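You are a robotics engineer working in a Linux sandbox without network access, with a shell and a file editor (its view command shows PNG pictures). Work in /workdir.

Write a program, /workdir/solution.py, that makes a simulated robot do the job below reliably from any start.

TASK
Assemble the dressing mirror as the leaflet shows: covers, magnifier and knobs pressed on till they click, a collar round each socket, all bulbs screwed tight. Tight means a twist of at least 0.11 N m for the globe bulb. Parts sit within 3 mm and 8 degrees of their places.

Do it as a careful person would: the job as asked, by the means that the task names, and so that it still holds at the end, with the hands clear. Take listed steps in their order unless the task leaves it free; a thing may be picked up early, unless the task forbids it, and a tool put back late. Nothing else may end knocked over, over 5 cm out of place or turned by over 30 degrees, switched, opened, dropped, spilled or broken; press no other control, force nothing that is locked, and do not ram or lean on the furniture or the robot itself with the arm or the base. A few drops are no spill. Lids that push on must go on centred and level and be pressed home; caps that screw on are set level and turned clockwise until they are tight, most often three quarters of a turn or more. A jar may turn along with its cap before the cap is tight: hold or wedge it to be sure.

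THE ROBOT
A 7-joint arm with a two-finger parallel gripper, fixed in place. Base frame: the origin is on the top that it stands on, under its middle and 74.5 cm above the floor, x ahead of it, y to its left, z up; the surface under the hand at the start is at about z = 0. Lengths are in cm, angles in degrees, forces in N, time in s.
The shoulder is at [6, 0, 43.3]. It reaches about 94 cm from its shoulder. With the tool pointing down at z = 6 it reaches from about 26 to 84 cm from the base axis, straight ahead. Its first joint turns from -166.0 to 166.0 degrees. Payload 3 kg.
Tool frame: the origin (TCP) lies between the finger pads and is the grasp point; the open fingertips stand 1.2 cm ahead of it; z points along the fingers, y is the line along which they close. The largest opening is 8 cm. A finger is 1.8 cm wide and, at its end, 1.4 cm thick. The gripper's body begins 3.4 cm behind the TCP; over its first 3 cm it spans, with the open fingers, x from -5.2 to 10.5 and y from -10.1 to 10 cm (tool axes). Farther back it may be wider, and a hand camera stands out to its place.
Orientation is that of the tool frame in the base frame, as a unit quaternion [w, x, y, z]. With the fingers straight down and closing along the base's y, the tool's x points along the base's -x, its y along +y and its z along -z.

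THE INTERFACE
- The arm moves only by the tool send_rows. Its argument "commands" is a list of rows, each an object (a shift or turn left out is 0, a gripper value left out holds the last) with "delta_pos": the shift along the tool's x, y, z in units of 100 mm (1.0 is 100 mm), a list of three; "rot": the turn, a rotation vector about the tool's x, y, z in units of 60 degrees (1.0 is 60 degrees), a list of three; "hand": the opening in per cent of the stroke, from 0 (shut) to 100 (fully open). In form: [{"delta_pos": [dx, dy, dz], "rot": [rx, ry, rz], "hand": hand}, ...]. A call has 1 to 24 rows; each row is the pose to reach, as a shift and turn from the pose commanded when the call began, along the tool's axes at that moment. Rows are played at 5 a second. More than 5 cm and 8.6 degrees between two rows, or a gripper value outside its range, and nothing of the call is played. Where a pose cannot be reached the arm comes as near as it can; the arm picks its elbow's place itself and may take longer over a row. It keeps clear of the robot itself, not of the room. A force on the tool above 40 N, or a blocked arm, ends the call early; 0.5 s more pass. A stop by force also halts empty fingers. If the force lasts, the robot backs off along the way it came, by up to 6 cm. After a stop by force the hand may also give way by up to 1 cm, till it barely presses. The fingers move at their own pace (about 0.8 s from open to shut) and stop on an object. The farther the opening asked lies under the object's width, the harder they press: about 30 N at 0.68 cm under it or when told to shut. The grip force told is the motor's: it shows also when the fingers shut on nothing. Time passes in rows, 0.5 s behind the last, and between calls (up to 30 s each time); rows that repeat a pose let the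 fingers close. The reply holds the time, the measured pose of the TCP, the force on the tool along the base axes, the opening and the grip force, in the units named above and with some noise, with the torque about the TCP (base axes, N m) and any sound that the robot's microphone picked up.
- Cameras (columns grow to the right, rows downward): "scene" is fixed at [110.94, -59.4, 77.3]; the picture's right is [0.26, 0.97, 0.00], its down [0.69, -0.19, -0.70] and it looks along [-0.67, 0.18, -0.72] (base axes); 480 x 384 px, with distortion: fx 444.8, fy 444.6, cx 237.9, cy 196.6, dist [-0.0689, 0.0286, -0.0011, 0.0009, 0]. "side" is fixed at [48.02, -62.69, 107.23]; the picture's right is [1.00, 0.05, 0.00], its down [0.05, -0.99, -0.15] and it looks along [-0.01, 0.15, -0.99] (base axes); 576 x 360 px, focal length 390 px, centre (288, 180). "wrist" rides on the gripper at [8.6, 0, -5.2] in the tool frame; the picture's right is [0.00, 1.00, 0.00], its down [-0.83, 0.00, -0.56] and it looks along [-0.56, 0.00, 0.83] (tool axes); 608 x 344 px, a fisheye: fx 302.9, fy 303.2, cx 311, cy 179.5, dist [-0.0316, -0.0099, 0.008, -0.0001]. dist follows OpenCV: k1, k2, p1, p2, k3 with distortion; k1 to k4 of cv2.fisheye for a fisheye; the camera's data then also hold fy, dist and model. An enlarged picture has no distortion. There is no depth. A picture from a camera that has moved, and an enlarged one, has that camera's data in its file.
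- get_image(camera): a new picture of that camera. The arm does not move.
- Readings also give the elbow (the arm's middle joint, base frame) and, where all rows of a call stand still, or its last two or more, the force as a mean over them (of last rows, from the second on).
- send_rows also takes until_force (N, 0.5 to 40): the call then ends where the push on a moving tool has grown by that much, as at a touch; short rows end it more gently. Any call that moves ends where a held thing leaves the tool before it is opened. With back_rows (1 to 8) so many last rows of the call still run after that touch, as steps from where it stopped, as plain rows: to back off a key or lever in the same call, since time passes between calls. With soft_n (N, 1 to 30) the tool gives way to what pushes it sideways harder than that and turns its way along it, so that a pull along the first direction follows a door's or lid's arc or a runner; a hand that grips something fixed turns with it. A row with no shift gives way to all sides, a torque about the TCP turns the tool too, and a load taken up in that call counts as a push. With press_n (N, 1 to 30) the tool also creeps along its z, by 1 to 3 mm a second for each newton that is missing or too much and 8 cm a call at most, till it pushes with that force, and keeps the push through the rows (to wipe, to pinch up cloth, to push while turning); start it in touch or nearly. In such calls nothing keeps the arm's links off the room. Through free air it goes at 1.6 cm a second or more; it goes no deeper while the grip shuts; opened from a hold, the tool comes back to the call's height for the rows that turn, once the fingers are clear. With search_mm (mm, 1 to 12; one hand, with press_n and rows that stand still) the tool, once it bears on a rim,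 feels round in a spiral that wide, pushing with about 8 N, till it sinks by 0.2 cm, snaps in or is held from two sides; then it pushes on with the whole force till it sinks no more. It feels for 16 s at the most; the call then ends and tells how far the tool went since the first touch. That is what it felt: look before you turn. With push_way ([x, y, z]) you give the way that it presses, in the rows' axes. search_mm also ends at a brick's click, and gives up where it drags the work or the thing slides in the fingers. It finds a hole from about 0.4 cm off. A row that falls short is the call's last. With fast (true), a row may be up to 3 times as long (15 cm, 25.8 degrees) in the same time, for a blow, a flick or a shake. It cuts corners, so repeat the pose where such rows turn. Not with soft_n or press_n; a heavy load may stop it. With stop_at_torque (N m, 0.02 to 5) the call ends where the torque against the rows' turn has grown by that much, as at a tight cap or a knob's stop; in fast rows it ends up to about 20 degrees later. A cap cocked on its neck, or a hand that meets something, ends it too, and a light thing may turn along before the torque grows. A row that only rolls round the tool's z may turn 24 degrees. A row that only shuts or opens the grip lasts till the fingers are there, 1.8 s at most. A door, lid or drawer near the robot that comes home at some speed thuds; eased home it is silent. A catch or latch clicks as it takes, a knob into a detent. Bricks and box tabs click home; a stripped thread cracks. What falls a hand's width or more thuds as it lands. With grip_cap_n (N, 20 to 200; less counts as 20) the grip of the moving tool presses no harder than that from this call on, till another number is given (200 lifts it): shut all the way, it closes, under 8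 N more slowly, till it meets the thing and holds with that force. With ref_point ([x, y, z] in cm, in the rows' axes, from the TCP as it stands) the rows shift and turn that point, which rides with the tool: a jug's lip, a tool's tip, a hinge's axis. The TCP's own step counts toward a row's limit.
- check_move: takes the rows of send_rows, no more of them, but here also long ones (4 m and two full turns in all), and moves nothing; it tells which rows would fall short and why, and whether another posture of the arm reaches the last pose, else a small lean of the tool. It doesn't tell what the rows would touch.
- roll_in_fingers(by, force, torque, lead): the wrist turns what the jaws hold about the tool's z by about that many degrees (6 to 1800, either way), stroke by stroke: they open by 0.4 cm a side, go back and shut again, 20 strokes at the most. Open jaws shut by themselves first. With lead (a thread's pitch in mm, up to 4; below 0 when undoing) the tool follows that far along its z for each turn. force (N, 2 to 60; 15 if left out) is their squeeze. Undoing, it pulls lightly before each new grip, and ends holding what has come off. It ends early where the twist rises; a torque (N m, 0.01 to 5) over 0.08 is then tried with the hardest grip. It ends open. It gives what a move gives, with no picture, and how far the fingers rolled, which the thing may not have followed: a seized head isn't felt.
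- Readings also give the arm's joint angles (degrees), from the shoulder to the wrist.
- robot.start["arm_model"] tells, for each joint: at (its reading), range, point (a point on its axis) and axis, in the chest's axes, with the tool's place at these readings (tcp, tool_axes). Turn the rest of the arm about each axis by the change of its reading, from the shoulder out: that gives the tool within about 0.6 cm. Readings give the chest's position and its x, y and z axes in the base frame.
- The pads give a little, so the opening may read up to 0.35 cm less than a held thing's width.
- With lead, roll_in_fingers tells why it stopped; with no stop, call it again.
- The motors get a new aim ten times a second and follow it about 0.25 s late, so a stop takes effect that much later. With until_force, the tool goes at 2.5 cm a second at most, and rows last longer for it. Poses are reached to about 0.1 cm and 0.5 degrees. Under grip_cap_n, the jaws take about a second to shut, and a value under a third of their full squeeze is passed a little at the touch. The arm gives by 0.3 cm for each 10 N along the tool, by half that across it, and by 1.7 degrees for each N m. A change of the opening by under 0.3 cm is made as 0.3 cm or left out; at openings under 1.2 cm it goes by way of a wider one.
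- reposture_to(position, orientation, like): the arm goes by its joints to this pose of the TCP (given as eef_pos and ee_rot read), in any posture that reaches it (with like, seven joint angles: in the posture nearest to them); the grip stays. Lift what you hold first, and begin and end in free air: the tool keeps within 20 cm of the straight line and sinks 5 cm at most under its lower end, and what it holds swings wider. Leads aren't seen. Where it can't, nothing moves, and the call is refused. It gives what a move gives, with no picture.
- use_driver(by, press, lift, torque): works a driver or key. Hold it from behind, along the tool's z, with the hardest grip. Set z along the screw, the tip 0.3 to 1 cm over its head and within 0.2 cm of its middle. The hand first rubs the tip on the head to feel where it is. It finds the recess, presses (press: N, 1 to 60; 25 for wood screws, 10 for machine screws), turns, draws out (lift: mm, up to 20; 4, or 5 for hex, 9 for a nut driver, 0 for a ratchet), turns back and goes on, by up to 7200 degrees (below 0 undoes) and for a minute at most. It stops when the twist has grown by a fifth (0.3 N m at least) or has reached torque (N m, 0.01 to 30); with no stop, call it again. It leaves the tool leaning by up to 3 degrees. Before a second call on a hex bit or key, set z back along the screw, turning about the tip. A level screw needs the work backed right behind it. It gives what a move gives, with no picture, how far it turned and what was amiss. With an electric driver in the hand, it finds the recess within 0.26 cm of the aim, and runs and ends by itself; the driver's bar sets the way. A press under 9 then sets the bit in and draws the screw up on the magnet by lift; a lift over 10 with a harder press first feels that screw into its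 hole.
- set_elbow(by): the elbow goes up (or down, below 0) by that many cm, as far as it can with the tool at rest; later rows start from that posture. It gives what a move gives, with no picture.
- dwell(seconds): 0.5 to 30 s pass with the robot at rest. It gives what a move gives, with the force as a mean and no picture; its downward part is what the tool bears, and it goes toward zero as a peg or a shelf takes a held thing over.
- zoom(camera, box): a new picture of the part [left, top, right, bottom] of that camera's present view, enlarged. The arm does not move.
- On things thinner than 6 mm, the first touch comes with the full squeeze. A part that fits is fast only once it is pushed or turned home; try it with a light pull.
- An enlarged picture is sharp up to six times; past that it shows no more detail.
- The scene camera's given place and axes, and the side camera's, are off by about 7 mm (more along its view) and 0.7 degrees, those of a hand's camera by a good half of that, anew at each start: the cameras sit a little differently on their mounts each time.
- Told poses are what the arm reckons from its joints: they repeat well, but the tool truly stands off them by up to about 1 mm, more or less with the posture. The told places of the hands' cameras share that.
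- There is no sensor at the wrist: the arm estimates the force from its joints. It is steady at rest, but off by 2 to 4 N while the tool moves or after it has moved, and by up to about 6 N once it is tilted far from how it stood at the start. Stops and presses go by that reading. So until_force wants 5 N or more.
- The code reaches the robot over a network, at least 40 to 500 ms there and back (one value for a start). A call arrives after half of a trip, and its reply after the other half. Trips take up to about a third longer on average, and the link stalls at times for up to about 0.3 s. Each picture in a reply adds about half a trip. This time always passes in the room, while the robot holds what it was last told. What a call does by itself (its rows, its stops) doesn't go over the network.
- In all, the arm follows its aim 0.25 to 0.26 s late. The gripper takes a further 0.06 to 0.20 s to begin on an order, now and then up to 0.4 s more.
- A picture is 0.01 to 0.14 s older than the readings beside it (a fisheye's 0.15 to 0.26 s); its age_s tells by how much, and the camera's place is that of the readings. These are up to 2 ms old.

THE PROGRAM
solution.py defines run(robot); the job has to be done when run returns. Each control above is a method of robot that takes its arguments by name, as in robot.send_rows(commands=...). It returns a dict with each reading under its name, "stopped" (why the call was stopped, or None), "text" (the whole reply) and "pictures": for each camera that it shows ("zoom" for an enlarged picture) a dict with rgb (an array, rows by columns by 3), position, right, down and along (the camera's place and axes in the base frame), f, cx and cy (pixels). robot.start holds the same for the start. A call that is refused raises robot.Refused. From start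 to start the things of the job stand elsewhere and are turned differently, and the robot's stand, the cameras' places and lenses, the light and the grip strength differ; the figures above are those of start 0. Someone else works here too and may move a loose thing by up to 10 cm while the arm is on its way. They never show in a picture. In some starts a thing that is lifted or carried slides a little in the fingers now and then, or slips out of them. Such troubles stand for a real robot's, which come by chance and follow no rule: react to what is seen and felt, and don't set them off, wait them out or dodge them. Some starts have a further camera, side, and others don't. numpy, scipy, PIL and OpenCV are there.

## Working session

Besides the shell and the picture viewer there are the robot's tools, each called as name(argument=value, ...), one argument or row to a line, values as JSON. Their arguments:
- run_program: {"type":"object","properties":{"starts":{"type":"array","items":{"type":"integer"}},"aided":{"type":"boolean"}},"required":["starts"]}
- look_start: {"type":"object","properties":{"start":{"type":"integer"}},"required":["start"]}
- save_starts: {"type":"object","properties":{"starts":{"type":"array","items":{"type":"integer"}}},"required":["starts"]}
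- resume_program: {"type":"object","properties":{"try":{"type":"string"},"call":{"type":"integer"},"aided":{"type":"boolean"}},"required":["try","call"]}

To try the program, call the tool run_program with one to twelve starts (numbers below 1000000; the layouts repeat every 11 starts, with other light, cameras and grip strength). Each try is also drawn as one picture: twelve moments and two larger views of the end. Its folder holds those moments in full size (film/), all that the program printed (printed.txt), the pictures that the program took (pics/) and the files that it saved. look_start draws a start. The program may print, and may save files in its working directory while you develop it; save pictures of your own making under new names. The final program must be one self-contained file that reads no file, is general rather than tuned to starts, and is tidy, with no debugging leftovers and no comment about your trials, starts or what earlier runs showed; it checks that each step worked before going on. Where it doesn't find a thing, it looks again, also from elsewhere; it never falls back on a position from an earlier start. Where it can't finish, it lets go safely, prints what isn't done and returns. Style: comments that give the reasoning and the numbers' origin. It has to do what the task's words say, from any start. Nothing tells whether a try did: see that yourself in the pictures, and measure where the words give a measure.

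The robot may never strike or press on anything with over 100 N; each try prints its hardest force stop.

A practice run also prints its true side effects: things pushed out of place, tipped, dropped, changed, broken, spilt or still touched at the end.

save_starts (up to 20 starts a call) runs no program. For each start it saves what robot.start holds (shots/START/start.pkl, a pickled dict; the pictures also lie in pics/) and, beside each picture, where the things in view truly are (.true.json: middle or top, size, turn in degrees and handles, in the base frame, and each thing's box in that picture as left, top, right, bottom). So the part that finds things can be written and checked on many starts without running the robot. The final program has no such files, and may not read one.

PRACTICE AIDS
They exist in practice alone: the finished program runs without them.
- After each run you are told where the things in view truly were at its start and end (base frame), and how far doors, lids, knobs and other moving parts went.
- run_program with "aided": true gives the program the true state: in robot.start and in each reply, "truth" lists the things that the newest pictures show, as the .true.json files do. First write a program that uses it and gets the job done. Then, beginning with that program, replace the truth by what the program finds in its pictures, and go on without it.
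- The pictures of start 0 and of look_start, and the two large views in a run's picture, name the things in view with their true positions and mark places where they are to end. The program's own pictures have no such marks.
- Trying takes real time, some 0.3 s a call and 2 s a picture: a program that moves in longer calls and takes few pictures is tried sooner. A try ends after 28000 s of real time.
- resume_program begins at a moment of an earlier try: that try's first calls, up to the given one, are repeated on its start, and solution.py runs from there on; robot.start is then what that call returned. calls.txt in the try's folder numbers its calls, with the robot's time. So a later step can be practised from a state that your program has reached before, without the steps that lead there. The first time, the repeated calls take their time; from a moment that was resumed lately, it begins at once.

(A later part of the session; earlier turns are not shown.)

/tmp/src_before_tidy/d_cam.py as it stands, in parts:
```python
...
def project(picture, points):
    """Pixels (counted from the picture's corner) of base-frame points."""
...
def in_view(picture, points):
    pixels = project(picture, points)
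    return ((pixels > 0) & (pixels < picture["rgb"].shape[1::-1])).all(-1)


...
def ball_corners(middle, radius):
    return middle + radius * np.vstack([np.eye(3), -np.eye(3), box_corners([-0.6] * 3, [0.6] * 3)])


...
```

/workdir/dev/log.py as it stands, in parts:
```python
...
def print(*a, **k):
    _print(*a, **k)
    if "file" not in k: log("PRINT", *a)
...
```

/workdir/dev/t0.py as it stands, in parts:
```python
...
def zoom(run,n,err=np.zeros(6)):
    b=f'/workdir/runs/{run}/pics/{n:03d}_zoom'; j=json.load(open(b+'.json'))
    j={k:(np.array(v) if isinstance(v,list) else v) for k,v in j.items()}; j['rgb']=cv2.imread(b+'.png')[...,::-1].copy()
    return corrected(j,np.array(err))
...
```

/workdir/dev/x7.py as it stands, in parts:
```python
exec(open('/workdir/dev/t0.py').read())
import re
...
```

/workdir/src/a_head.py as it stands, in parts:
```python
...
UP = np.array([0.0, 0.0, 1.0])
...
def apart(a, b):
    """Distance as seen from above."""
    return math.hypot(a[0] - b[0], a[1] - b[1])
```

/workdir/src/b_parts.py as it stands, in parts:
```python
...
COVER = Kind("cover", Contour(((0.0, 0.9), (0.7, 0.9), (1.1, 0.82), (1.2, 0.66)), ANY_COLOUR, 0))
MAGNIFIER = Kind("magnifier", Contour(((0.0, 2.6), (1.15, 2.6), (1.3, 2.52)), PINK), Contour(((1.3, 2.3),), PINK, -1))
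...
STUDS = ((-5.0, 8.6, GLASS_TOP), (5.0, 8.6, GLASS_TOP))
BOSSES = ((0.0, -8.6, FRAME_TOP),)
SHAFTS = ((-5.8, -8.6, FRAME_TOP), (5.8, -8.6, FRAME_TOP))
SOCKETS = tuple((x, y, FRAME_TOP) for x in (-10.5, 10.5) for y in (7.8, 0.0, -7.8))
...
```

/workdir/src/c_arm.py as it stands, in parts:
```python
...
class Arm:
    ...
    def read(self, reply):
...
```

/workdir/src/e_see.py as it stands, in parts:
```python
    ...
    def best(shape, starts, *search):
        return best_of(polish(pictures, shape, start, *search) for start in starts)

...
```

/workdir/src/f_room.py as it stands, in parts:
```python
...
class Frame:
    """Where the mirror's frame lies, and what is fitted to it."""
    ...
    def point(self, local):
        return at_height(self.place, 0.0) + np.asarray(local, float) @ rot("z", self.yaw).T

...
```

run_program(
  starts=[100,101,102,103,104,105,106,107,108,109,110],
)

```text
start 100: the program ran to its end; ended at 1134 s after 456 calls; force stops 0; side effects: none; picture: runs/029_start100/film.png
truly, at the start (base frame, cm): dressing mirror frame middle [39.9, -40.2, 2.3], turned -3.0 degrees; socket collar middle [3.3, -39.0, 1.6], turned 0.0 degrees; socket collar middle [10.8, -38.9, 1.6], turned 0.0 degrees; socket collar middle [18.3, -38.9, 1.6], turned 0.0 degrees; socket collar middle [3.3, -32.4, 1.6], turned 0.0 degrees; socket collar middle [10.8, -32.3, 1.6], turned 0.0 degrees; socket collar middle [18.3, -32.3, 1.6], turned 0.0 degrees; globe bulb middle [66.6, -46.5, 4.5], turned -12.0 degrees; globe bulb middle [76.4, -48.5, 4.5], turned -12.0 degrees; globe bulb middle [68.2, -38.6, 4.5], turned -12.0 degrees; globe bulb middle [78.0, -40.6, 4.5], turned -12.0 degrees; globe bulb middle [69.8, -30.8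, 4.5], turned -12.0 degrees; globe bulb middle [79.6, -32.8, 4.5], turned -12.0 degrees; dimmer knob middle [1.8, -45.4, 1.6], turned 0.0 degrees; dimmer knob middle [7.3, -45.4, 1.6], turned 0.0 degrees; screw cover middle [3.9, -50.7, 1.4], turned 0.0 degrees
truly, at the end (base frame, cm): dressing mirror frame middle [39.7, -40.1, 2.3], turned -4.0 degrees; socket collar middle [29.3, -39.5, 3.6], turned 0.0 degrees; socket collar middle [50.7, -33.1, 3.6], turned 0.0 degrees; socket collar middle [49.7, -48.6, 3.6], turned 0.0 degrees; socket collar middle [29.7, -31.7, 3.6], turned 1.0 degrees; socket collar middle [28.7, -47.3, 3.6], turned 7.0 degrees; socket collar middle [50.1, -40.9, 3.6], turned 0.0 degrees; globe bulb middle [28.7, -47.2, 6.5], turned -11.0 degrees; globe bulb middle [49.7, -48.6, 6.5], turned 22.0 degrees; globe bulb middle [29.2, -39.4, 6.5], turned -12.0 degrees; globe bulb middle [50.2, -40.8, 6.5], turned 16.0 degrees; globe bulb middle [29.7, -31.7, 6.5], turned -12.0 degrees; globe bulb middle [50.7, -33.0, 6.5], turned 10.0 degrees; dimmer knob middle [45.0, -49.1, 3.6], turned 1.0 degrees; dimmer knob middle [33.4, -48.3, 3.6], turned 0.0 degrees; screw cover middle [45.2, -31.8, 3.8], turned 7.0 degrees
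Trying again: the cover has slipped out.
The mirror is assembled.

start 101: the program ran to its end; ended at 1304 s after 451 calls; force stops 0; side effects: none; picture: runs/029_start101/film.png
truly, at the start (base frame, cm): dressing mirror frame middle [38.9, -40.4, 2.3], turned 0.0 degrees; socket collar middle [3.5, -36.3, 1.6], turned 0.0 degrees; socket collar middle [11.0, -36.3, 1.6], turned 0.0 degrees; socket collar middle [18.5, -36.3, 1.6], turned 0.0 degrees; socket collar middle [3.5, -29.7, 1.6], turned 0.0 degrees; socket collar middle [11.0, -29.7, 1.6], turned 0.0 degrees; socket collar middle [18.5, -29.7, 1.6], turned 0.0 degrees; globe bulb middle [66.3, -45.4, 4.5], turned -9.0 degrees; globe bulb middle [76.1, -47.1, 4.5], turned -9.0 degrees; globe bulb middle [67.6, -37.5, 4.5], turned -9.0 degrees; globe bulb middle [77.5, -39.2, 4.5], turned -9.0 degrees; globe bulb middle [68.9, -29.6, 4.5], turned -9.0 degrees; globe bulb middle [78.8, -31.3, 4.5], turned -9.0 degrees; dimmer knob middle [2.0, -42.7, 1.6], turned 0.0 degrees; dimmer knob middle [7.5, -42.7, 1.6], turned 0.0 degrees; screw cover middle [4.0, -48.0, 1.4], turned 0.0 degrees
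truly, at the end (base frame, cm): dressing mirror frame middle [38.3, -40.3, 2.3], turned -1.0 degrees; socket collar middle [27.9, -40.2, 3.6], turned 0.0 degrees; socket collar middle [48.9, -32.6, 3.6], turned 0.0 degrees; socket collar middle [48.9, -48.2, 3.6], turned 0.0 degrees; socket collar middle [27.9, -32.4, 3.6], turned 0.0 degrees; socket collar middle [27.6, -48.0, 3.6], turned 0.0 degrees; socket collar middle [48.8, -40.4, 3.6], turned 0.0 degrees; globe bulb middle [27.7, -48.0, 6.5], turned -9.0 degrees; globe bulb middle [48.7, -48.2, 6.5], turned 28.0 degrees; globe bulb middle [27.8, -40.2, 6.5], turned -9.0 degrees; globe bulb middle [48.8, -40.4, 6.5], turned 21.0 degrees; globe bulb middle [27.9, -32.4, 6.5], turned -9.0 degrees; globe bulb middle [48.9, -32.6, 6.5], turned 17.0 degrees; dimmer knob middle [44.0, -48.9, 3.6], turned 3.0 degrees; dimmer knob middle [32.4, -48.8, 3.6], turned -1.0 degrees; screw cover middle [43.4, -31.7, 3.8], turned -1.0 degrees
Trying again: the knob is not in the fingers.
The mirror is assembled.

start 102: the program ran to its end; ended at 1251 s after 421 calls; force stops 0; side effects: none; picture: runs/029_start102/film.png
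truly, at the start (base frame, cm): dressing mirror frame middle [51.0, 18.9, 2.3], turned 48.0 degrees; socket collar middle [31.0, -11.4, 1.6], turned 43.0 degrees; socket collar middle [36.5, -6.3, 1.6], turned 43.0 degrees; socket collar middle [42.0, -1.2, 1.6], turned 43.0 degrees; socket collar middle [26.5, -6.6, 1.6], turned 43.0 degrees; socket collar middle [32.0, -1.5, 1.6], turned 43.0 degrees; socket collar middle [37.5, 3.6, 1.6], turned 43.0 degrees; globe bulb middle [75.3, 24.3, 4.5], turned 47.0 degrees; globe bulb middle [82.1, 31.7, 4.5], turned 47.0 degrees; globe bulb middle [69.4, 29.8, 4.5], turned 47.0 degrees; globe bulb middle [76.2, 37.1, 4.5], turned 47.0 degrees; globe bulb middle [63.5, 35.2, 4.5], turned 47.0 degrees; globe bulb middle [70.3, 42.5, 4.5], turned 47.0 degrees; dimmer knob middle [34.3, -17.2, 1.6], turned 43.0 degrees; dimmer knob middle [38.3, -13.4, 1.6], turned 43.0 degrees; screw cover middle [39.3, -19.7, 1.4], turned 43.0 degrees
truly, at the end (base frame, cm): dressing mirror frame middle [51.0, 18.8, 2.3], turned 48.0 degrees; socket collar middle [38.1, 16.2, 3.6], turned 43.0 degrees; socket collar middle [49.7, 5.7, 3.6], turned 43.0 degrees; socket collar middle [58.0, 26.6, 3.6], turned 42.0 degrees; socket collar middle [43.9, 10.9, 3.6], turned 110.0 degrees; socket collar middle [52.1, 31.8, 3.6], turned 94.0 degrees; socket collar middle [63.8, 21.4, 3.6], turned 43.0 degrees; globe bulb middle [49.7, 5.8, 6.5], turned 48.0 degrees; globe bulb middle [63.8, 21.4, 6.5], turned 76.0 degrees; globe bulb middle [43.9, 11.0, 6.5], turned 48.0 degrees; globe bulb middle [58.0, 26.6, 6.5], turned 70.0 degrees; globe bulb middle [38.1, 16.2, 6.5], turned 50.0 degrees; globe bulb middle [52.2, 31.8, 6.5], turned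 50.0 degrees; dimmer knob middle [61.2, 17.3, 3.6], turned 40.0 degrees; dimmer knob middle [53.5, 8.7, 3.6], turned 39.0 degrees; screw cover middle [47.9, 28.2, 3.8], turned 34.0 degrees
The mirror is assembled.

start 103: the program ran to its end; ended at 1133 s after 419 calls; force stops 0; side effects: none; picture: runs/029_start103/film.png
truly, at the start (base frame, cm): dressing mirror frame middle [34.4, 43.8, 2.3], turned 89.0 degrees; socket collar middle [31.3, 8.5, 1.6], turned 90.0 degrees; socket collar middle [31.3, 16.0, 1.6], turned 90.0 degrees; socket collar middle [31.3, 23.5, 1.6], turned 90.0 degrees; socket collar middle [24.7, 8.5, 1.6], turned 90.0 degrees; socket collar middle [24.7, 16.0, 1.6], turned 90.0 degrees; socket collar middle [24.7, 23.5, 1.6], turned 90.0 degrees; globe bulb middle [44.0, 64.2, 4.5], turned 83.0 degrees; globe bulb middle [45.3, 74.1, 4.5], turned 83.0 degrees; globe bulb middle [36.1, 65.2, 4.5], turned 83.0 degrees; globe bulb middle [37.3, 75.1, 4.5], turned 83.0 degrees; globe bulb middle [28.1, 66.2, 4.5], turned 83.0 degrees; globe bulb middle [29.4, 76.1, 4.5], turned 83.0 degrees; dimmer knob middle [37.7, 7.0, 1.6], turned 90.0 degrees; dimmer knob middle [37.7, 12.5, 1.6], turned 90.0 degrees; screw cover middle [43.0, 9.0, 1.4], turned 90.0 degrees
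truly, at the end (base frame, cm): dressing mirror frame middle [34.2, 43.7, 2.3], turned 89.0 degrees; socket collar middle [34.0, 33.2, 3.6], turned 89.0 degrees; socket collar middle [26.7, 54.3, 3.6], turned 89.0 degrees; socket collar middle [42.3, 54.0, 3.6], turned 90.0 degrees; socket collar middle [26.1, 33.3, 3.6], turned 155.0 degrees; socket collar middle [41.8, 33.1, 3.6], turned 137.0 degrees; socket collar middle [34.5, 54.1, 3.6], turned 0.0 degrees; globe bulb middle [41.8, 33.0, 6.5], turned 83.0 degrees; globe bulb middle [42.2, 54.0, 6.5], turned 112.0 degrees; globe bulb middle [34.0, 33.2, 6.5], turned 83.0 degrees; globe bulb middle [34.4, 54.2, 6.5], turned 108.0 degrees; globe bulb middle [26.2, 33.3, 6.5], turned 85.0 degrees; globe bulb middle [26.6, 54.3, 6.5], turned 101.0 degrees; dimmer knob middle [42.9, 49.3, 3.6], turned 90.0 degrees; dimmer knob middle [42.7, 37.7, 3.6], turned 90.0 degrees; screw cover middle [25.7, 48.8, 3.8], turned 90.0 degrees
The mirror is assembled.

start 104: the program ran to its end; ended at 1225 s after 425 calls; force stops 0; side effects: none; picture: runs/029_start104/film.png
truly, at the start (base frame, cm): dressing mirror frame middle [44.9, -38.5, 2.3], turned 2.0 degrees; socket collar middle [8.3, -37.8, 1.6], turned 3.0 degrees; socket collar middle [15.8, -37.5, 1.6], turned 3.0 degrees; socket collar middle [23.3, -37.2, 1.6], turned 3.0 degrees; socket collar middle [8.0, -31.2, 1.6], turned 3.0 degrees; socket collar middle [15.5, -30.9, 1.6], turned 3.0 degrees; socket collar middle [23.0, -30.6, 1.6], turned 3.0 degrees; globe bulb middle [66.7, -47.6, 4.5], turned 3.0 degrees; globe bulb middle [76.7, -47.0, 4.5], turned 3.0 degrees; globe bulb middle [66.2, -39.6, 4.5], turned 3.0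 degrees; globe bulb middle [76.2, -39.0, 4.5], turned 3.0 degrees; globe bulb middle [65.8, -31.6, 4.5], turned 3.0 degrees; globe bulb middle [75.8, -31.0, 4.5], turned 3.0 degrees; dimmer knob middle [7.1, -44.3, 1.6], turned 3.0 degrees; dimmer knob middle [12.6, -44.0, 1.6], turned 3.0 degrees; screw cover middle [9.3, -49.5, 1.4], turned 3.0 degrees
truly, at the end (base frame, cm): dressing mirror frame middle [44.7, -38.6, 2.3], turned 2.0 degrees; socket collar middle [34.3, -39.0, 3.6], turned 3.0 degrees; socket collar middle [54.9, -30.4, 3.6], turned 3.0 degrees; socket collar middle [55.6, -46.0, 3.6], turned 3.0 degrees; socket collar middle [33.9, -31.2, 3.6], turned 3.0 degrees; socket collar middle [34.6, -46.9, 3.6], turned 3.0 degrees; socket collar middle [55.2, -38.2, 3.6], turned 3.0 degrees; globe bulb middle [54.9, -30.4, 6.5], turned 7.0 degrees; globe bulb middle [55.6, -45.9, 6.5], turned 39.0 degrees; globe bulb middle [34.3, -39.0, 6.5], turned 5.0 degrees; globe bulb middle [55.2, -38.1, 6.5], turned 37.0 degrees; globe bulb middle [33.9, -31.2, 6.5], turned 4.0 degrees; globe bulb middle [34.6, -46.8, 6.5], turned 5.0 degrees; dimmer knob middle [50.9, -46.9, 3.6], turned 16.0 degrees; dimmer knob middle [39.3, -47.4, 3.6], turned 3.0 degrees; screw cover middle [49.4, -29.8, 3.8], turned 3.0 degrees
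The mirror is assembled.

start 105: the program ran to its end; ended at 1239 s after 438 calls; force stops 0; side effects: none; picture: runs/029_start105/film.png
truly, at the start (base frame, cm): dressing mirror frame middle [44.6, -33.3, 2.3], turned 6.0 degrees; socket collar middle [8.5, -31.3, 1.6], turned 0.0 degrees; socket collar middle [16.0, -31.3, 1.6], turned 0.0 degrees; socket collar middle [23.5, -31.3, 1.6], turned 0.0 degrees; socket collar middle [8.5, -24.7, 1.6], turned 0.0 degrees; socket collar middle [16.0, -24.7, 1.6], turned 0.0 degrees; socket collar middle [23.5, -24.7, 1.6], turned 0.0 degrees; globe bulb middle [71.8, -43.7, 4.5], turned 12.0 degrees; globe bulb middle [81.6, -41.7, 4.5], turned 12.0 degrees; globe bulb middle [70.2, -35.8, 4.5], turned 12.0 degrees; globe bulb middle [80.0, -33.9, 4.5], turned 12.0 degrees; globe bulb middle [68.6, -28.0, 4.5], turned 12.0 degrees; globe bulb middle [78.4, -26.0, 4.5], turned 12.0 degrees; dimmer knob middle [7.0, -37.7, 1.6], turned 0.0 degrees; dimmer knob middle [12.5, -37.7, 1.6], turned 0.0 degrees; screw cover middle [9.0, -43.0, 1.4], turned 0.0 degrees
truly, at the end (base frame, cm): dressing mirror frame middle [44.5, -33.2, 2.3], turned 5.0 degrees; socket collar middle [34.1, -34.1, 3.6], turned 0.0 degrees; socket collar middle [54.3, -24.5, 3.6], turned 0.0 degrees; socket collar middle [55.7, -40.0, 3.6], turned 0.0 degrees; socket collar middle [33.3, -26.3, 3.6], turned 89.0 degrees; socket collar middle [34.8, -41.9, 3.6], turned 0.0 degrees; socket collar middle [55.0, -32.3, 3.6], turned -91.0 degrees; globe bulb middle [54.3, -24.4, 6.5], turned 53.0 degrees; globe bulb middle [55.7, -40.0, 6.5], turned 33.0 degrees; globe bulb middle [34.1, -34.1, 6.5], turned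 12.0 degrees; globe bulb middle [55.0, -32.2, 6.5], turned 44.0 degrees; globe bulb middle [33.4, -26.3, 6.5], turned 12.0 degrees; globe bulb middle [34.8, -41.9, 6.5], turned 13.0 degrees; dimmer knob middle [51.1, -41.2, 3.6], turned -3.0 degrees; dimmer knob middle [39.5, -42.2, 3.6], turned -2.0 degrees; screw cover middle [48.7, -24.1, 3.8], turned -6.0 degrees
The mirror is assembled.

start 106: the program ran to its end; ended at 1265 s after 443 calls; force stops 0; side effects: none; picture: runs/029_start106/film.png
truly, at the start (base frame, cm): dressing mirror frame middle [39.9, -39.6, 2.3], turned -8.0 degrees; socket collar middle [3.5, -36.3, 1.6], turned 0.0 degrees; socket collar middle [11.0, -36.3, 1.6], turned 0.0 degrees; socket collar middle [18.5, -36.3, 1.6], turned 0.0 degrees; socket collar middle [3.5, -29.7, 1.6], turned 0.0 degrees; socket collar middle [11.0, -29.7, 1.6], turned 0.0 degrees; socket collar middle [18.5, -29.7, 1.6], turned 0.0 degrees; globe bulb middle [66.2, -50.8, 4.5], turned 4.0 degrees; globe bulb middle [76.1, -50.0, 4.5], turned 4.0 degrees; globe bulb middle [65.6, -42.8, 4.5], turned 4.0 degrees; globe bulb middle [75.5, -42.1, 4.5], turned 4.0 degrees; globe bulb middle [65.0, -34.8, 4.5], turned 4.0 degrees; globe bulb middle [74.9, -34.1, 4.5], turned 4.0 degrees; dimmer knob middle [2.0, -42.7, 1.6], turned 0.0 degrees; dimmer knob middle [7.5, -42.7, 1.6], turned 0.0 degrees; screw cover middle [4.0, -48.0, 1.4], turned 0.0 degrees
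truly, at the end (base frame, cm): dressing mirror frame middle [39.9, -39.4, 2.3], turned -8.0 degrees; socket collar middle [29.5, -37.8, 3.6], turned 0.0 degrees; socket collar middle [51.4, -33.3, 3.6], turned 1.0 degrees; socket collar middle [49.2, -48.7, 3.6], turned 0.0 degrees; socket collar middle [30.7, -30.1, 3.6], turned 5.0 degrees; socket collar middle [28.4, -45.6, 3.6], turned 0.0 degrees; socket collar middle [50.3, -40.9, 3.6], turned 0.0 degrees; globe bulb middle [51.5, -33.2, 6.5], turned 39.0 degrees; globe bulb middle [49.2, -48.7, 6.5], turned 34.0 degrees; globe bulb middle [29.6, -37.9, 6.5], turned 6.0 degrees; globe bulb middle [50.3, -41.0, 6.5], turned 28.0 degrees; globe bulb middle [30.7, -30.2, 6.5], turned 5.0 degrees; globe bulb middle [28.4, -45.6, 6.5], turned 5.0 degrees; dimmer knob middle [44.4, -48.8, 3.6], turned 1.0 degrees; dimmer knob middle [32.9, -47.1, 3.6], turned 1.0 degrees; screw cover middle [46.1, -31.6, 3.8], turned 4.0 degrees
Trying again: the cover is not where it was seen.
The mirror is assembled.

start 107: the program ran to its end; ended at 1090 s after 459 calls; force stops 0; side effects: none; picture: runs/029_start107/film.png
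truly, at the start (base frame, cm): dressing mirror frame middle [38.6, -38.1, 2.3], turned -2.0 degrees; socket collar middle [3.5, -36.3, 1.6], turned 0.0 degrees; socket collar middle [11.0, -36.3, 1.6], turned 0.0 degrees; socket collar middle [18.5, -36.3, 1.6], turned 0.0 degrees; socket collar middle [3.5, -29.7, 1.6], turned 0.0 degrees; socket collar middle [11.0, -29.7, 1.6], turned 0.0 degrees; socket collar middle [18.5, -29.7, 1.6], turned 0.0 degrees; globe bulb middle [68.2, -48.7, 4.5], turned 3.0 degrees; globe bulb middle [78.1, -48.3, 4.5], turned 3.0 degrees; globe bulb middle [67.8, -40.7, 4.5], turned 3.0 degrees; globe bulb middle [77.8, -40.3, 4.5], turned 3.0 degrees; globe bulb middle [67.4, -32.8, 4.5], turned 3.0 degrees; globe bulb middle [77.4, -32.3, 4.5], turned 3.0 degrees; dimmer knob middle [2.0, -42.7, 1.6], turned 0.0 degrees; dimmer knob middle [7.5, -42.7, 1.6], turned 0.0 degrees; screw cover middle [4.0, -48.0, 1.4], turned 0.0 degrees
truly, at the end (base frame, cm): dressing mirror frame middle [38.5, -38.0, 2.3], turned -2.0 degrees; socket collar middle [28.0, -37.5, 3.6], turned 0.0 degrees; socket collar middle [49.3, -30.5, 3.6], turned 0.0 degrees; socket collar middle [48.8, -46.1, 3.6], turned 0.0 degrees; socket collar middle [28.3, -29.7, 3.6], turned 0.0 degrees; socket collar middle [27.8, -45.4, 3.6], turned 0.0 degrees; socket collar middle [49.0, -38.3, 3.6], turned 0.0 degrees; globe bulb middle [49.3, -30.5, 6.5], turned 41.0 degrees; globe bulb middle [48.8, -46.1, 6.5], turned 36.0 degrees; globe bulb middle [28.0, -37.6, 6.5], turned 3.0 degrees; globe bulb middle [49.0, -38.3, 6.5], turned 32.0 degrees; globe bulb middle [28.3, -29.8, 6.5], turned 6.0 degrees; globe bulb middle [27.8, -45.4, 6.5], turned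 26.0 degrees; dimmer knob middle [44.0, -46.7, 3.6], turned 0.0 degrees; dimmer knob middle [32.4, -46.4, 3.6], turned 15.0 degrees; screw cover middle [43.8, -29.5, 3.8], turned 0.0 degrees
The mirror is assembled.

start 108: the program ran to its end; ended at 1206 s after 434 calls; force stops 0; side effects: none; picture: runs/029_start108/film.png
truly, at the start (base frame, cm): dressing mirror frame middle [43.8, -31.1, 2.3], turned 4.0 degrees; socket collar middle [8.5, -31.3, 1.6], turned 0.0 degrees; socket collar middle [16.0, -31.3, 1.6], turned 0.0 degrees; socket collar middle [23.5, -31.3, 1.6], turned 0.0 degrees; socket collar middle [8.5, -24.7, 1.6], turned 0.0 degrees; socket collar middle [16.0, -24.7, 1.6], turned 0.0 degrees; socket collar middle [23.5, -24.7, 1.6], turned 0.0 degrees; globe bulb middle [68.2, -45.8, 4.5], turned -3.0 degrees; globe bulb middle [78.2, -46.4, 4.5], turned -3.0 degrees; globe bulb middle [68.7, -37.8, 4.5], turned -3.0 degrees; globe bulb middle [78.6, -38.4, 4.5], turned -3.0 degrees; globe bulb middle [69.1, -29.8, 4.5], turned -3.0 degrees; globe bulb middle [79.1, -30.5, 4.5], turned -3.0 degrees; dimmer knob middle [7.0, -37.7, 1.6], turned 0.0 degrees; dimmer knob middle [12.5, -37.7, 1.6], turned 0.0 degrees; screw cover middle [9.0, -43.0, 1.4], turned 0.0 degrees
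truly, at the end (base frame, cm): dressing mirror frame middle [43.7, -30.9, 2.3], turned 4.0 degrees; socket collar middle [33.2, -31.5, 3.6], turned -1.0 degrees; socket collar middle [53.7, -22.4, 3.6], turned 0.0 degrees; socket collar middle [54.7, -38.0, 3.6], turned 0.0 degrees; socket collar middle [32.7, -23.7, 3.6], turned 88.0 degrees; socket collar middle [33.7, -39.3, 3.6], turned 0.0 degrees; socket collar middle [54.2, -30.2, 3.6], turned 0.0 degrees; globe bulb middle [33.7, -39.3, 6.5], turned -16.0 degrees; globe bulb middle [54.7, -38.0, 6.5], turned 35.0 degrees; globe bulb middle [33.2, -31.5, 6.5], turned -3.0 degrees; globe bulb middle [54.2, -30.2, 6.5], turned 31.0 degrees; globe bulb middle [32.7, -23.8, 6.5], turned -1.0 degrees; globe bulb middle [53.7, -22.4, 6.5], turned 25.0 degrees; dimmer knob middle [50.0, -39.1, 3.6], turned -2.0 degrees; dimmer knob middle [38.5, -39.8, 3.6], turned -1.0 degrees; screw cover middle [48.1, -22.0, 3.8], turned -5.0 degrees
The mirror is assembled.

start 109: the program ran to its end; ended at 1112 s after 428 calls; force stops 0; side effects: none; picture: runs/029_start109/film.png
truly, at the start (base frame, cm): dressing mirror frame middle [39.9, -40.4, 2.3], turned -5.0 degrees; socket collar middle [3.5, -36.3, 1.6], turned 0.0 degrees; socket collar middle [11.0, -36.3, 1.6], turned 0.0 degrees; socket collar middle [18.5, -36.3, 1.6], turned 0.0 degrees; socket collar middle [3.5, -29.7, 1.6], turned 0.0 degrees; socket collar middle [11.0, -29.7, 1.6], turned 0.0 degrees; socket collar middle [18.5, -29.7, 1.6], turned 0.0 degrees; globe bulb middle [66.4, -48.9, 4.5], turned 6.0 degrees; globe bulb middle [76.3, -47.8, 4.5], turned 6.0 degrees; globe bulb middle [65.5, -41.0, 4.5],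 turned 6.0 degrees; globe bulb middle [75.4, -39.9, 4.5], turned 6.0 degrees; globe bulb middle [64.6, -33.0, 4.5], turned 6.0 degrees; globe bulb middle [74.6, -31.9, 4.5], turned 6.0 degrees; dimmer knob middle [2.0, -42.7, 1.6], turned 0.0 degrees; dimmer knob middle [7.5, -42.7, 1.6], turned 0.0 degrees; screw cover middle [4.0, -48.0, 1.4], turned 0.0 degrees
truly, at the end (base frame, cm): dressing mirror frame middle [39.7, -40.3, 2.3], turned -5.0 degrees; socket collar middle [29.2, -39.4, 3.6], turned 0.0 degrees; socket collar middle [51.0, -33.4, 3.6], turned 0.0 degrees; socket collar middle [49.5, -49.0, 3.6], turned 1.0 degrees; socket collar middle [30.0, -31.6, 3.6], turned 0.0 degrees; socket collar middle [28.6, -47.1, 3.6], turned 0.0 degrees; socket collar middle [50.2, -41.2, 3.6], turned 0.0 degrees; globe bulb middle [50.8, -33.4, 6.5], turned 9.0 degrees; globe bulb middle [49.5, -49.0, 6.5], turned 38.0 degrees; globe bulb middle [29.2, -39.4, 6.5], turned 6.0 degrees; globe bulb middle [50.2, -41.2, 6.5], turned 34.0 degrees; globe bulb middle [29.9, -31.6, 6.5], turned 6.0 degrees; globe bulb middle [28.6, -47.1, 6.5], turned 8.0 degrees; dimmer knob middle [44.7, -49.4, 3.6], turned 1.0 degrees; dimmer knob middle [33.2, -48.3, 3.6], turned 1.0 degrees; screw cover middle [45.4, -32.2, 3.8], turned 2.0 degrees
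The mirror is assembled.

start 110: the program ran to its end; ended at 1160 s after 418 calls; force stops 0; side effects: none; picture: runs/029_start110/film.png
truly, at the start (base frame, cm): dressing mirror frame middle [43.2, -38.5, 2.3], turned 0.0 degrees; socket collar middle [8.5, -36.3, 1.6], turned 0.0 degrees; socket collar middle [16.0, -36.3, 1.6], turned 0.0 degrees; socket collar middle [23.5, -36.3, 1.6], turned 0.0 degrees; socket collar middle [8.5, -29.7, 1.6], turned 0.0 degrees; socket collar middle [16.0, -29.7, 1.6], turned 0.0 degrees; socket collar middle [23.5, -29.7, 1.6], turned 0.0 degrees; globe bulb middle [65.5, -45.9, 4.5], turned -13.0 degrees; globe bulb middle [75.2, -48.0, 4.5], turned -13.0 degrees; globe bulb middle [67.2, -38.1, 4.5], turned -13.0 degrees; globe bulb middle [77.0, -40.2, 4.5], turned -13.0 degrees; globe bulb middle [68.9, -30.3, 4.5], turned -13.0 degrees; globe bulb middle [78.7, -32.4, 4.5], turned -13.0 degrees; dimmer knob middle [7.0, -42.7, 1.6], turned 0.0 degrees; dimmer knob middle [12.5, -42.7, 1.6], turned 0.0 degrees; screw cover middle [9.0, -48.0, 1.4], turned 0.0 degrees
truly, at the end (base frame, cm): dressing mirror frame middle [43.2, -38.4, 2.3], turned 0.0 degrees; socket collar middle [32.7, -38.4, 3.6], turned 0.0 degrees; socket collar middle [53.6, -30.5, 3.6], turned 0.0 degrees; socket collar middle [53.7, -46.2, 3.6], turned 0.0 degrees; socket collar middle [32.6, -30.7, 3.6], turned 0.0 degrees; socket collar middle [32.7, -46.3, 3.6], turned 0.0 degrees; socket collar middle [53.7, -38.4, 3.6], turned 0.0 degrees; globe bulb middle [32.7, -46.3, 6.5], turned -11.0 degrees; globe bulb middle [53.7, -46.1, 6.5], turned 25.0 degrees; globe bulb middle [32.7, -38.5, 6.5],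 turned -12.0 degrees; globe bulb middle [53.7, -38.3, 6.5], turned 18.0 degrees; globe bulb middle [32.6, -30.7, 6.5], turned -12.0 degrees; globe bulb middle [53.6, -30.5, 6.5], turned 15.0 degrees; dimmer knob middle [49.1, -47.0, 3.6], turned 0.0 degrees; dimmer knob middle [37.5, -47.1, 3.6], turned 0.0 degrees; screw cover middle [48.1, -29.8, 3.8], turned 0.0 degrees
The mirror is assembled.
```

```bash
cd /workdir && md5sum solution.py runs/029_start100/solution.py && ls runs/029_start100 runs/029_start100/film; cat mont.py; for s in 100 101 102 103 104 105 106 107 108 109 110; do echo $s $(cat runs/029_start$s/printed.txt | tr '\n' '|' | cut -c1-300); done
```

```text
6f74c065b20f261a18cb6d3fb0f253e2  solution.py
6f74c065b20f261a18cb6d3fb0f253e2  runs/029_start100/solution.py
runs/029_start100:
calls.txt
film
film.png
pics
printed.txt
solution.py

runs/029_start100/film:
00_0s.png
01_40s.png
02_66s.png
03_101s.png
04_134s.png
05_193s.png
06_243s.png
07_340s.png
08_422s.png
09_760s.png
10_983s.png
11_1134s.png
import sys
from PIL import Image, ImageDraw
def mont(files,out,cols=4,scale=1.0,label=True):
    ims=[Image.open(f).convert('RGB') if isinstance(f,str) else Image.fromarray(f) for f in files]
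    w=int(max(i.size[0] for i in ims)*scale); h=int(max(i.size[1] for i in ims)*scale)
    rows=(len(ims)+cols-1)//cols
    W=Image.new('RGB',(w*cols,h*rows))
    for k,im in enumerate(ims):
        im=im.resize((int(im.size[0]*scale),int(im.size[1]*scale)),Image.LANCZOS)
        if label and isinstance(files[k],str): ImageDraw.Draw(im).text((2,2),files[k].split('/')[-1],fill=(255,255,0))
        W.paste(im,(w*(k%cols),h*(k//cols)))
    W.save(out)
if __name__=='__main__':
    mont(sys.argv[4:],sys.argv[1],int(sys.argv[2]),float(sys.argv[3]))
100 Trying again: the cover has slipped out.|The mirror is assembled.|
101 Trying again: the knob is not in the fingers.|The mirror is assembled.|
102 The mirror is assembled.|
103 The mirror is assembled.|
104 The mirror is assembled.|
105 The mirror is assembled.|
106 Trying again: the cover is not where it was seen.|The mirror is assembled.|
107 The mirror is assembled.|
108 The mirror is assembled.|
109 The mirror is assembled.|
110 The mirror is assembled.|
```

View /workdir/runs/029_start100/film.png

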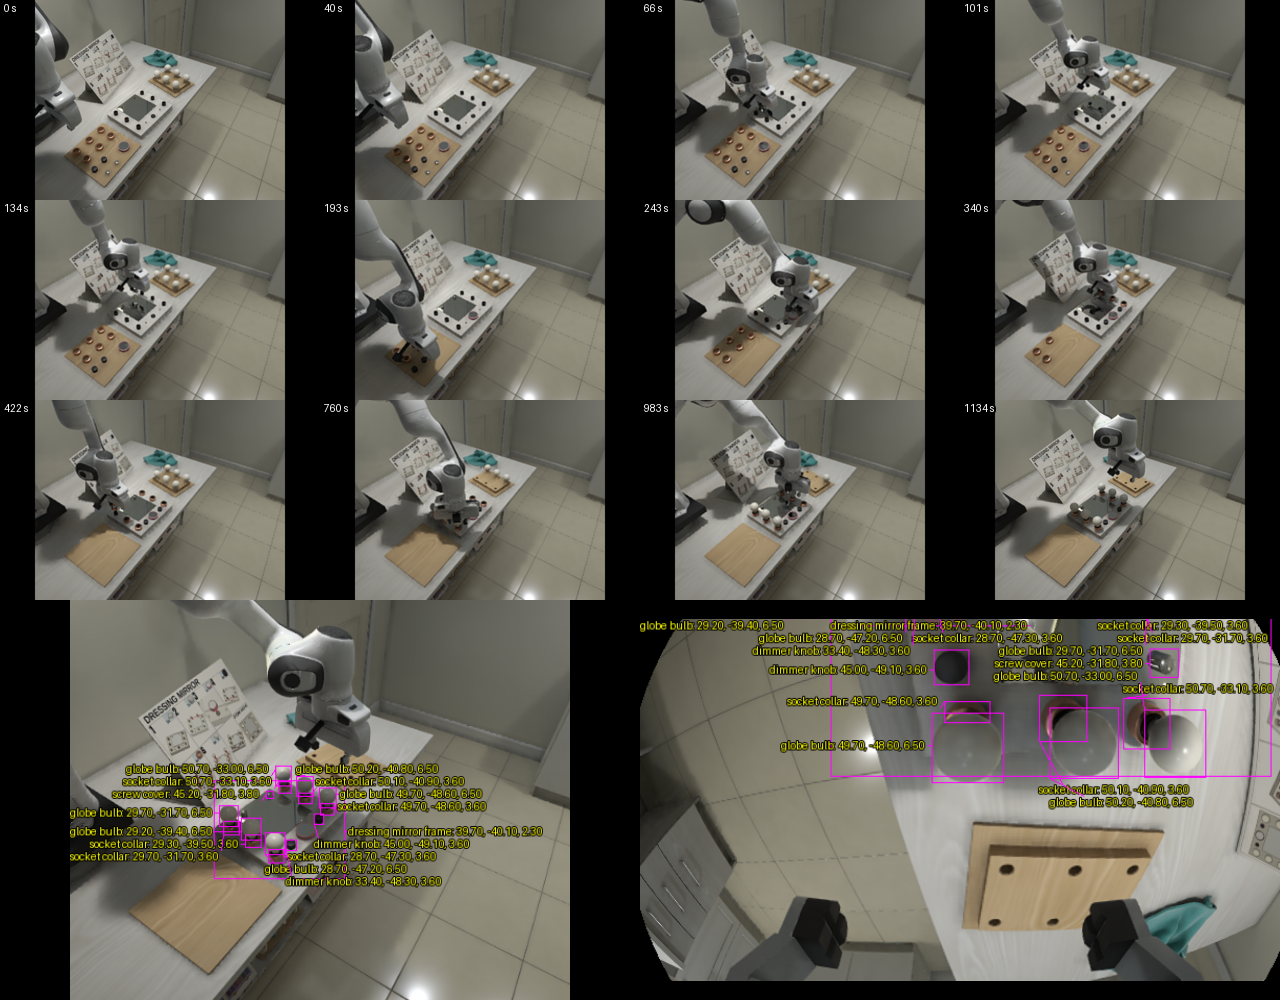

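```bash
cd /workdir && ls runs/029_start100/pics | head -5; ls runs/029_start100/pics | wc -l; cat runs/029_start100/pics/$(ls runs/029_start100/pics | grep json | sed -n 20p); echo; sed -n 28,75p runs/029_start100/calls.txt | tr '\n' ';' | cut -c1-1500
```

```text
000_scene.json
000_scene.png
000_side.json
000_side.png
000_wrist.json
220
{"position": [26.61, -30.93, 14.43], "right": [0.0519, 0.9987, -0.0002], "down": [0.8255, -0.0427, 0.5628], "along": [0.5621, -0.0295, -0.8266], "f": 1061.5, "cx": 308.1, "cy": -100.9, "age_s": 0.177}
28 40.0 s zoom;29 40.8 s zoom;30 41.5 s zoom;31 42.4 s zoom;32 43.2 s check_move;33 46.2 s send_rows;34 46.3 s zoom;35 46.6 s check_move;36 49.1 s send_rows;37 51.5 s send_rows;38 52.5 s send_rows;39 54.1 s send_rows;40 54.2 s check_move;41 57.9 s send_rows;42 58.0 s zoom;43 59.9 s send_rows;44 60.0 s zoom;45 62.0 s send_rows;46 65.8 s send_rows;47 67.0 s send_rows;48 68.2 s send_rows;49 69.2 s send_rows;50 70.4 s send_rows;51 72.0 s send_rows;52 74.5 s send_rows;53 74.7 s zoom;54 75.0 s zoom;55 75.6 s check_move;56 79.4 s send_rows;57 79.5 s zoom;58 79.9 s check_move;59 82.1 s send_rows;60 84.5 s send_rows;61 85.7 s send_rows;62 87.4 s send_rows;63 87.5 s check_move;64 88.7 s send_rows;65 90.0 s send_rows;66 91.4 s send_rows;67 91.5 s check_move;68 93.9 s send_rows;69 94.0 s zoom;70 94.8 s zoom;71 95.6 s zoom;72 96.3 s zoom;73 101.4 s send_rows;74 102.5 s send_rows;75 102.6 s zoom;
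```

```bash
cd /workdir && cat > dev/endcheck.py <<'E'
exec(open('/workdir/dev/t0.py').read())
END={100:(39.7,-40.1,-4),101:(38.3,-40.3,-1),102:(51.0,18.8,48),103:(34.2,43.7,89),104:(44.7,-38.6,2),105:(44.5,-33.2,5),
     106:(39.9,-39.4,-8),107:(38.5,-38.0,-2),108:(43.7,-30.9,4),109:(39.7,-40.3,-5),110:(43.2,-38.4,0)}
tiles=[[],[],[]]
for s,place in END.items():
    fr=Frame(place); names=sorted(glob.glob(f'/workdir/runs/029_start{s}/pics/*_zoom.json'))
    for row,(kind,seat) in enumerate([(COVER,STUDS[0]),(COVER,STUDS[1]),(MAGNIFIER,BOSSES[0])]):
        c=fr.point(seat)+kind.middle*UP; best=None
        for f in names[-45:]:
            n=int(f.split('/')[-1][:3]); p=zoom(f'029_start{s}',n)
            if in_view(p,ball_corners(c,kind.radius+0.3)).all():
                k=p['f']/np.linalg.norm(c-p['position'])
                if best is None or k>best[0]: best=(k,p,n)
        if best is None: tiles[row].append(np.zeros((140,140,3),np.uint8)); continue
        k,p,n=best; r=int(k*(kind.radius+1.6))
        t=cv2.resize(cv2.getRectSubPix(p['rgb'],(2*r,2*r),project(p,c).tolist()),(140,140),interpolation=cv2.INTER_AREA)
        cv2.putText(t,f'{s} #{n}',(2,12),0,0.4,(255,255,0),1); tiles[row].append(t)
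cv2.imwrite('/workdir/pics/end029.png',np.vstack([np.hstack(r) for r in tiles])[...,::-1])
E
python3 dev/endcheck.py
```

```text
(no output)
```

View /workdir/pics/end029.png

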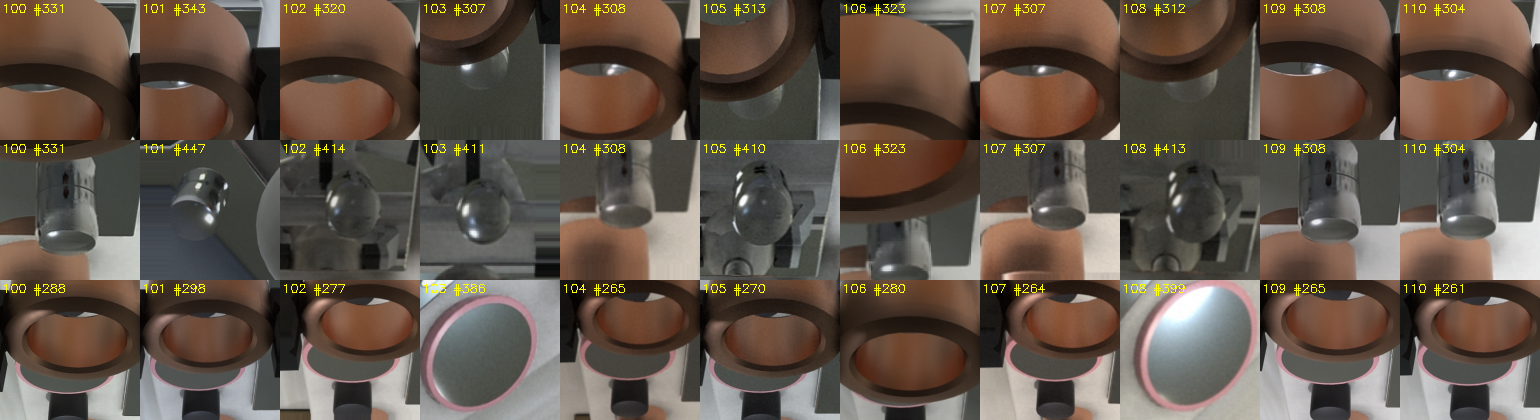

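```bash
cd /workdir && sed -i 's/if best is None or k>best\[0\]: best=(k,p,n)/best=(k,p,n)/' dev/endcheck.py && python3 dev/endcheck.py && python3 - <<'E'
exec(open('/workdir/dev/t0.py').read())
# listed end positions against the seats of the listed end pose of the frame (yaw is told to 1 degree, so it is refitted)
D={100:[(29.3,-39.5),(50.7,-33.1),(49.7,-48.6),(29.7,-31.7),(28.7,-47.3),(50.1,-40.9),(28.7,-47.2),(49.7,-48.6),(29.2,-39.4),(50.2,-40.8),(29.7,-31.7),(50.7,-33.0),(45.0,-49.1),(33.4,-48.3),(45.2,-31.8)],
101:[(27.9,-40.2),(48.9,-32.6),(48.9,-48.2),(27.9,-32.4),(27.6,-48.0),(48.8,-40.4),(27.7,-48.0),(48.7,-48.2),(27.8,-40.2),(48.8,-40.4),(27.9,-32.4),(48.9,-32.6),(44.0,-48.9),(32.4,-48.8),(43.4,-31.7)],
102:[(38.1,16.2),(49.7,5.7),(58.0,26.6),(43.9,10.9),(52.1,31.8),(63.8,21.4),(49.7,5.8),(63.8,21.4),(43.9,11.0),(58.0,26.6),(38.1,16.2),(52.2,31.8),(61.2,17.3),(53.5,8.7),(47.9,28.2)],
103:[(34.0,33.2),(26.7,54.3),(42.3,54.0),(26.1,33.3),(41.8,33.1),(34.5,54.1),(41.8,33.0),(42.2,54.0),(34.0,33.2),(34.4,54.2),(26.2,33.3),(26.6,54.3),(42.9,49.3),(42.7,37.7),(25.7,48.8)],
104:[(34.3,-39.0),(54.9,-30.4),(55.6,-46.0),(33.9,-31.2),(34.6,-46.9),(55.2,-38.2),(54.9,-30.4),(55.6,-45.9),(34.3,-39.0),(55.2,-38.1),(33.9,-31.2),(34.6,-46.8),(50.9,-46.9),(39.3,-47.4),(49.4,-29.8)],
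105:[(34.1,-34.1),(54.3,-24.5),(55.7,-40.0),(33.3,-26.3),(34.8,-41.9),(55.0,-32.3),(54.3,-24.4),(55.7,-40.0),(34.1,-34.1),(55.0,-32.2),(33.4,-26.3),(34.8,-41.9),(51.1,-41.2),(39.5,-42.2),(48.7,-24.1)],
106:[(29.5,-37.8),(51.4,-33.3),(49.2,-48.7),(30.7,-30.1),(28.4,-45.6),(50.3,-40.9),(51.5,-33.2),(49.2,-48.7),(29.6,-37.9),(50.3,-41.0),(30.7,-30.2),(28.4,-45.6),(44.4,-48.8),(32.9,-47.1),(46.1,-31.6)],
107:[(28.0,-37.5),(49.3,-30.5),(48.8,-46.1),(28.3,-29.7),(27.8,-45.4),(49.0,-38.3),(49.3,-30.5),(48.8,-46.1),(28.0,-37.6),(49.0,-38.3),(28.3,-29.8),(27.8,-45.4),(44.0,-46.7),(32.4,-46.4),(43.8,-29.5)],
108:[(33.2,-31.5),(53.7,-22.4),(54.7,-38.0),(32.7,-23.7),(33.7,-39.3),(54.2,-30.2),(33.7,-39.3),(54.7,-38.0),(33.2,-31.5),(54.2,-30.2),(32.7,-23.8),(53.7,-22.4),(50.0,-39.1),(38.5,-39.8),(48.1,-22.0)],
109:[(29.2,-39.4),(51.0,-33.4),(49.5,-49.0),(30.0,-31.6),(28.6,-47.1),(50.2,-41.2),(50.8,-33.4),(49.5,-49.0),(29.2,-39.4),(50.2,-41.2),(29.9,-31.6),(28.6,-47.1),(44.7,-49.4),(33.2,-48.3),(45.4,-32.2)],
110:[(32.7,-38.4),(53.6,-30.5),(53.7,-46.2),(32.6,-30.7),(32.7,-46.3),(53.7,-38.4),(32.7,-46.3),(53.7,-46.1),(32.7,-38.5),(53.7,-38.3),(32.6,-30.7),(53.6,-30.5),(49.1,-47.0),(37.5,-47.1),(48.1,-29.8)]}
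END={100:(39.7,-40.1,-4),101:(38.3,-40.3,-1),102:(51.0,18.8,48),103:(34.2,43.7,89),104:(44.7,-38.6,2),105:(44.5,-33.2,5),106:(39.9,-39.4,-8),107:(38.5,-38.0,-2),108:(43.7,-30.9,4),109:(39.7,-40.3,-5),110:(43.2,-38.4,0)}
seats=SOCKETS+SHAFTS+STUDS
for s,pts in D.items():
    x,y,a=END[s]
    def errs(a): 
        S=Frame((x,y,a)).point(seats); return np.array([min(apart(p,q) for q in S) for p in pts])
    e=min((errs(a+d) for d in np.arange(-.5,.51,.05)),key=lambda e:(e**2).sum())
    print(s,'largest offset mm',round(10*e.max(),1))
E
```

```text
100 largest offset mm 1.5
101 largest offset mm 1.8
102 largest offset mm 1.3
103 largest offset mm 1.3
104 largest offset mm 1.0
105 largest offset mm 1.0
106 largest offset mm 1.0
107 largest offset mm 1.5
108 largest offset mm 0.8
109 largest offset mm 1.6
110 largest offset mm 0.9
```

View /workdir/pics/end029.png

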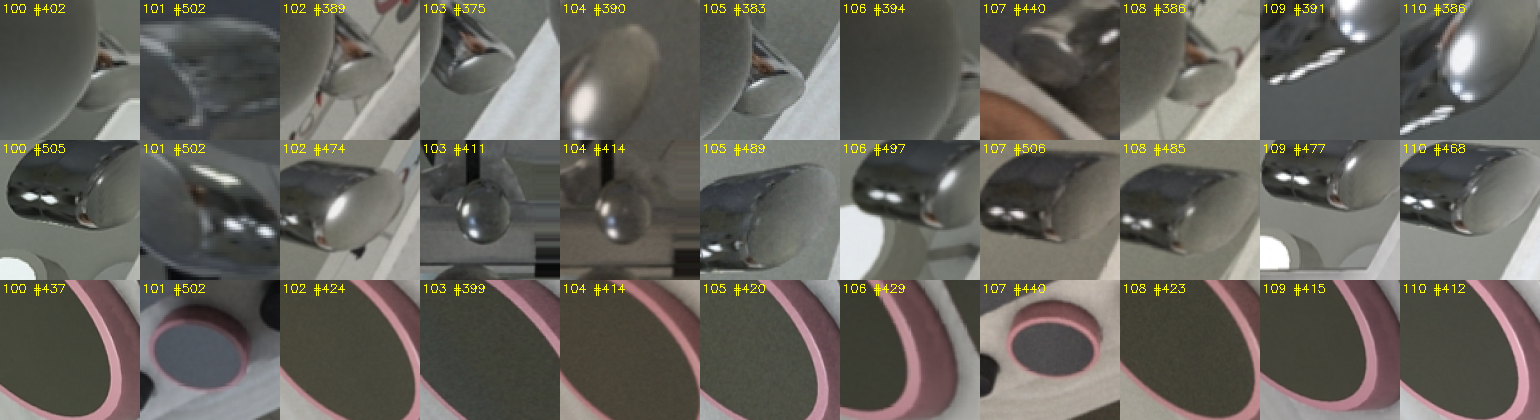

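```bash
cd /workdir && sed -n 108,165p runs/029_start101/calls.txt | tr '\n' ';' | cut -c1-1500; echo; ls runs/029_start101/pics | grep png | tr '\n' ' ' | cut -c1-1200
```

```text
108 201.3 s send_rows;109 201.8 s zoom;110 202.5 s check_move;111 205.2 s send_rows;112 208.0 s send_rows;113 209.3 s send_rows;114 211.3 s send_rows;115 211.8 s check_move;116 215.4 s send_rows;117 215.8 s zoom;118 218.2 s send_rows;119 218.7 s zoom;120 221.0 s send_rows;121 225.1 s send_rows;122 226.6 s send_rows;123 228.2 s send_rows;124 229.7 s send_rows;125 231.1 s send_rows;126 232.4 s send_rows;127 234.2 s send_rows;128 236.8 s send_rows;129 237.2 s zoom;130 237.9 s zoom;131 239.0 s check_move;132 242.7 s send_rows;133 243.2 s zoom;134 244.0 s check_move;135 246.7 s send_rows;136 249.5 s send_rows;137 251.1 s send_rows;138 252.7 s send_rows;139 254.4 s send_rows;140 254.9 s check_move;141 258.3 s send_rows;142 258.7 s zoom;143 259.8 s zoom;144 260.8 s zoom;145 261.7 s zoom;146 267.5 s send_rows;147 268.0 s zoom;148 268.8 s zoom;149 271.5 s send_rows;150 272.0 s zoom;151 272.8 s zoom;152 277.8 s send_rows;153 278.2 s zoom;154 279.0 s zoom;155 285.5 s send_rows;156 287.2 s send_rows;157 287.7 s zoom;158 288.5 s zoom;159 293.4 s send_rows;160 295.6 s send_rows;161 296.0 s zoom;162 296.7 s check_move;163 301.1 s send_rows;164 301.5 s zoom;165 306.3 s check_move;

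000_scene.png 000_side.png 000_wrist.png 007_zoom.png 008_zoom.png 012_zoom.png 016_zoom.png 020_zoom.png 024_zoom.png 028_zoom.png 029_zoom.png 031_zoom.png 032_zoom.png 036_zoom.png 037_zoom.png 038_zoom.png 039_zoom.png 043_zoom.png 053_zoom.png 056_zoom.png 068_zoom.png 069_zoom.png 073_zoom.png 083_zoom.png 085_zoom.png 101_zoom.png 102_zoom.png 106_zoom.png 116_zoom.png 118_zoom.png 131_zoom.png 132_zoom.png 135_zoom.png 145_zoom.png 147_zoom.png 158_zoom.png 159_zoom.png 163_zoom.png 173_zoom.png 174_zoom.png 175_zoom.png 176_zoom.png 178_zoom.png 179_zoom.png 181_zoom.png 183_zoom.png 185_zoom.png 186_zoom.png 190_zoom.png 191_zoom.png 194_zoom.png 197_zoom.png 206_zoom.png 209_zoom.png 218_zoom.png 219_zoom.png 222_zoom.png 231_zoom.png 233_zoom.png 240_zoom.png 241_zoom.png 244_zoom.png 253_zoom.png 255_zoom.png 261_zoom.png 262_zoom.png 266_zoom.png 274_zoom.png 276_zoom.png 283_zoom.png 284_zoom.png 287_zoom.png 296_zoom.png 298_zoom.png 307_zoom.png 308_zoom.png 311_zoom.png 320_zoom.png 322_zoom.png 328_zoom.png 329_zoom.png 332_zoom.png 341_zoom.png 343_zoom.png 349_zoom.png 350_zoom.png 354_zoom.png 362_zoom.png 364_zoom.png 373_zoom.png 374_zoom.png 377_zoom.png 38
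```

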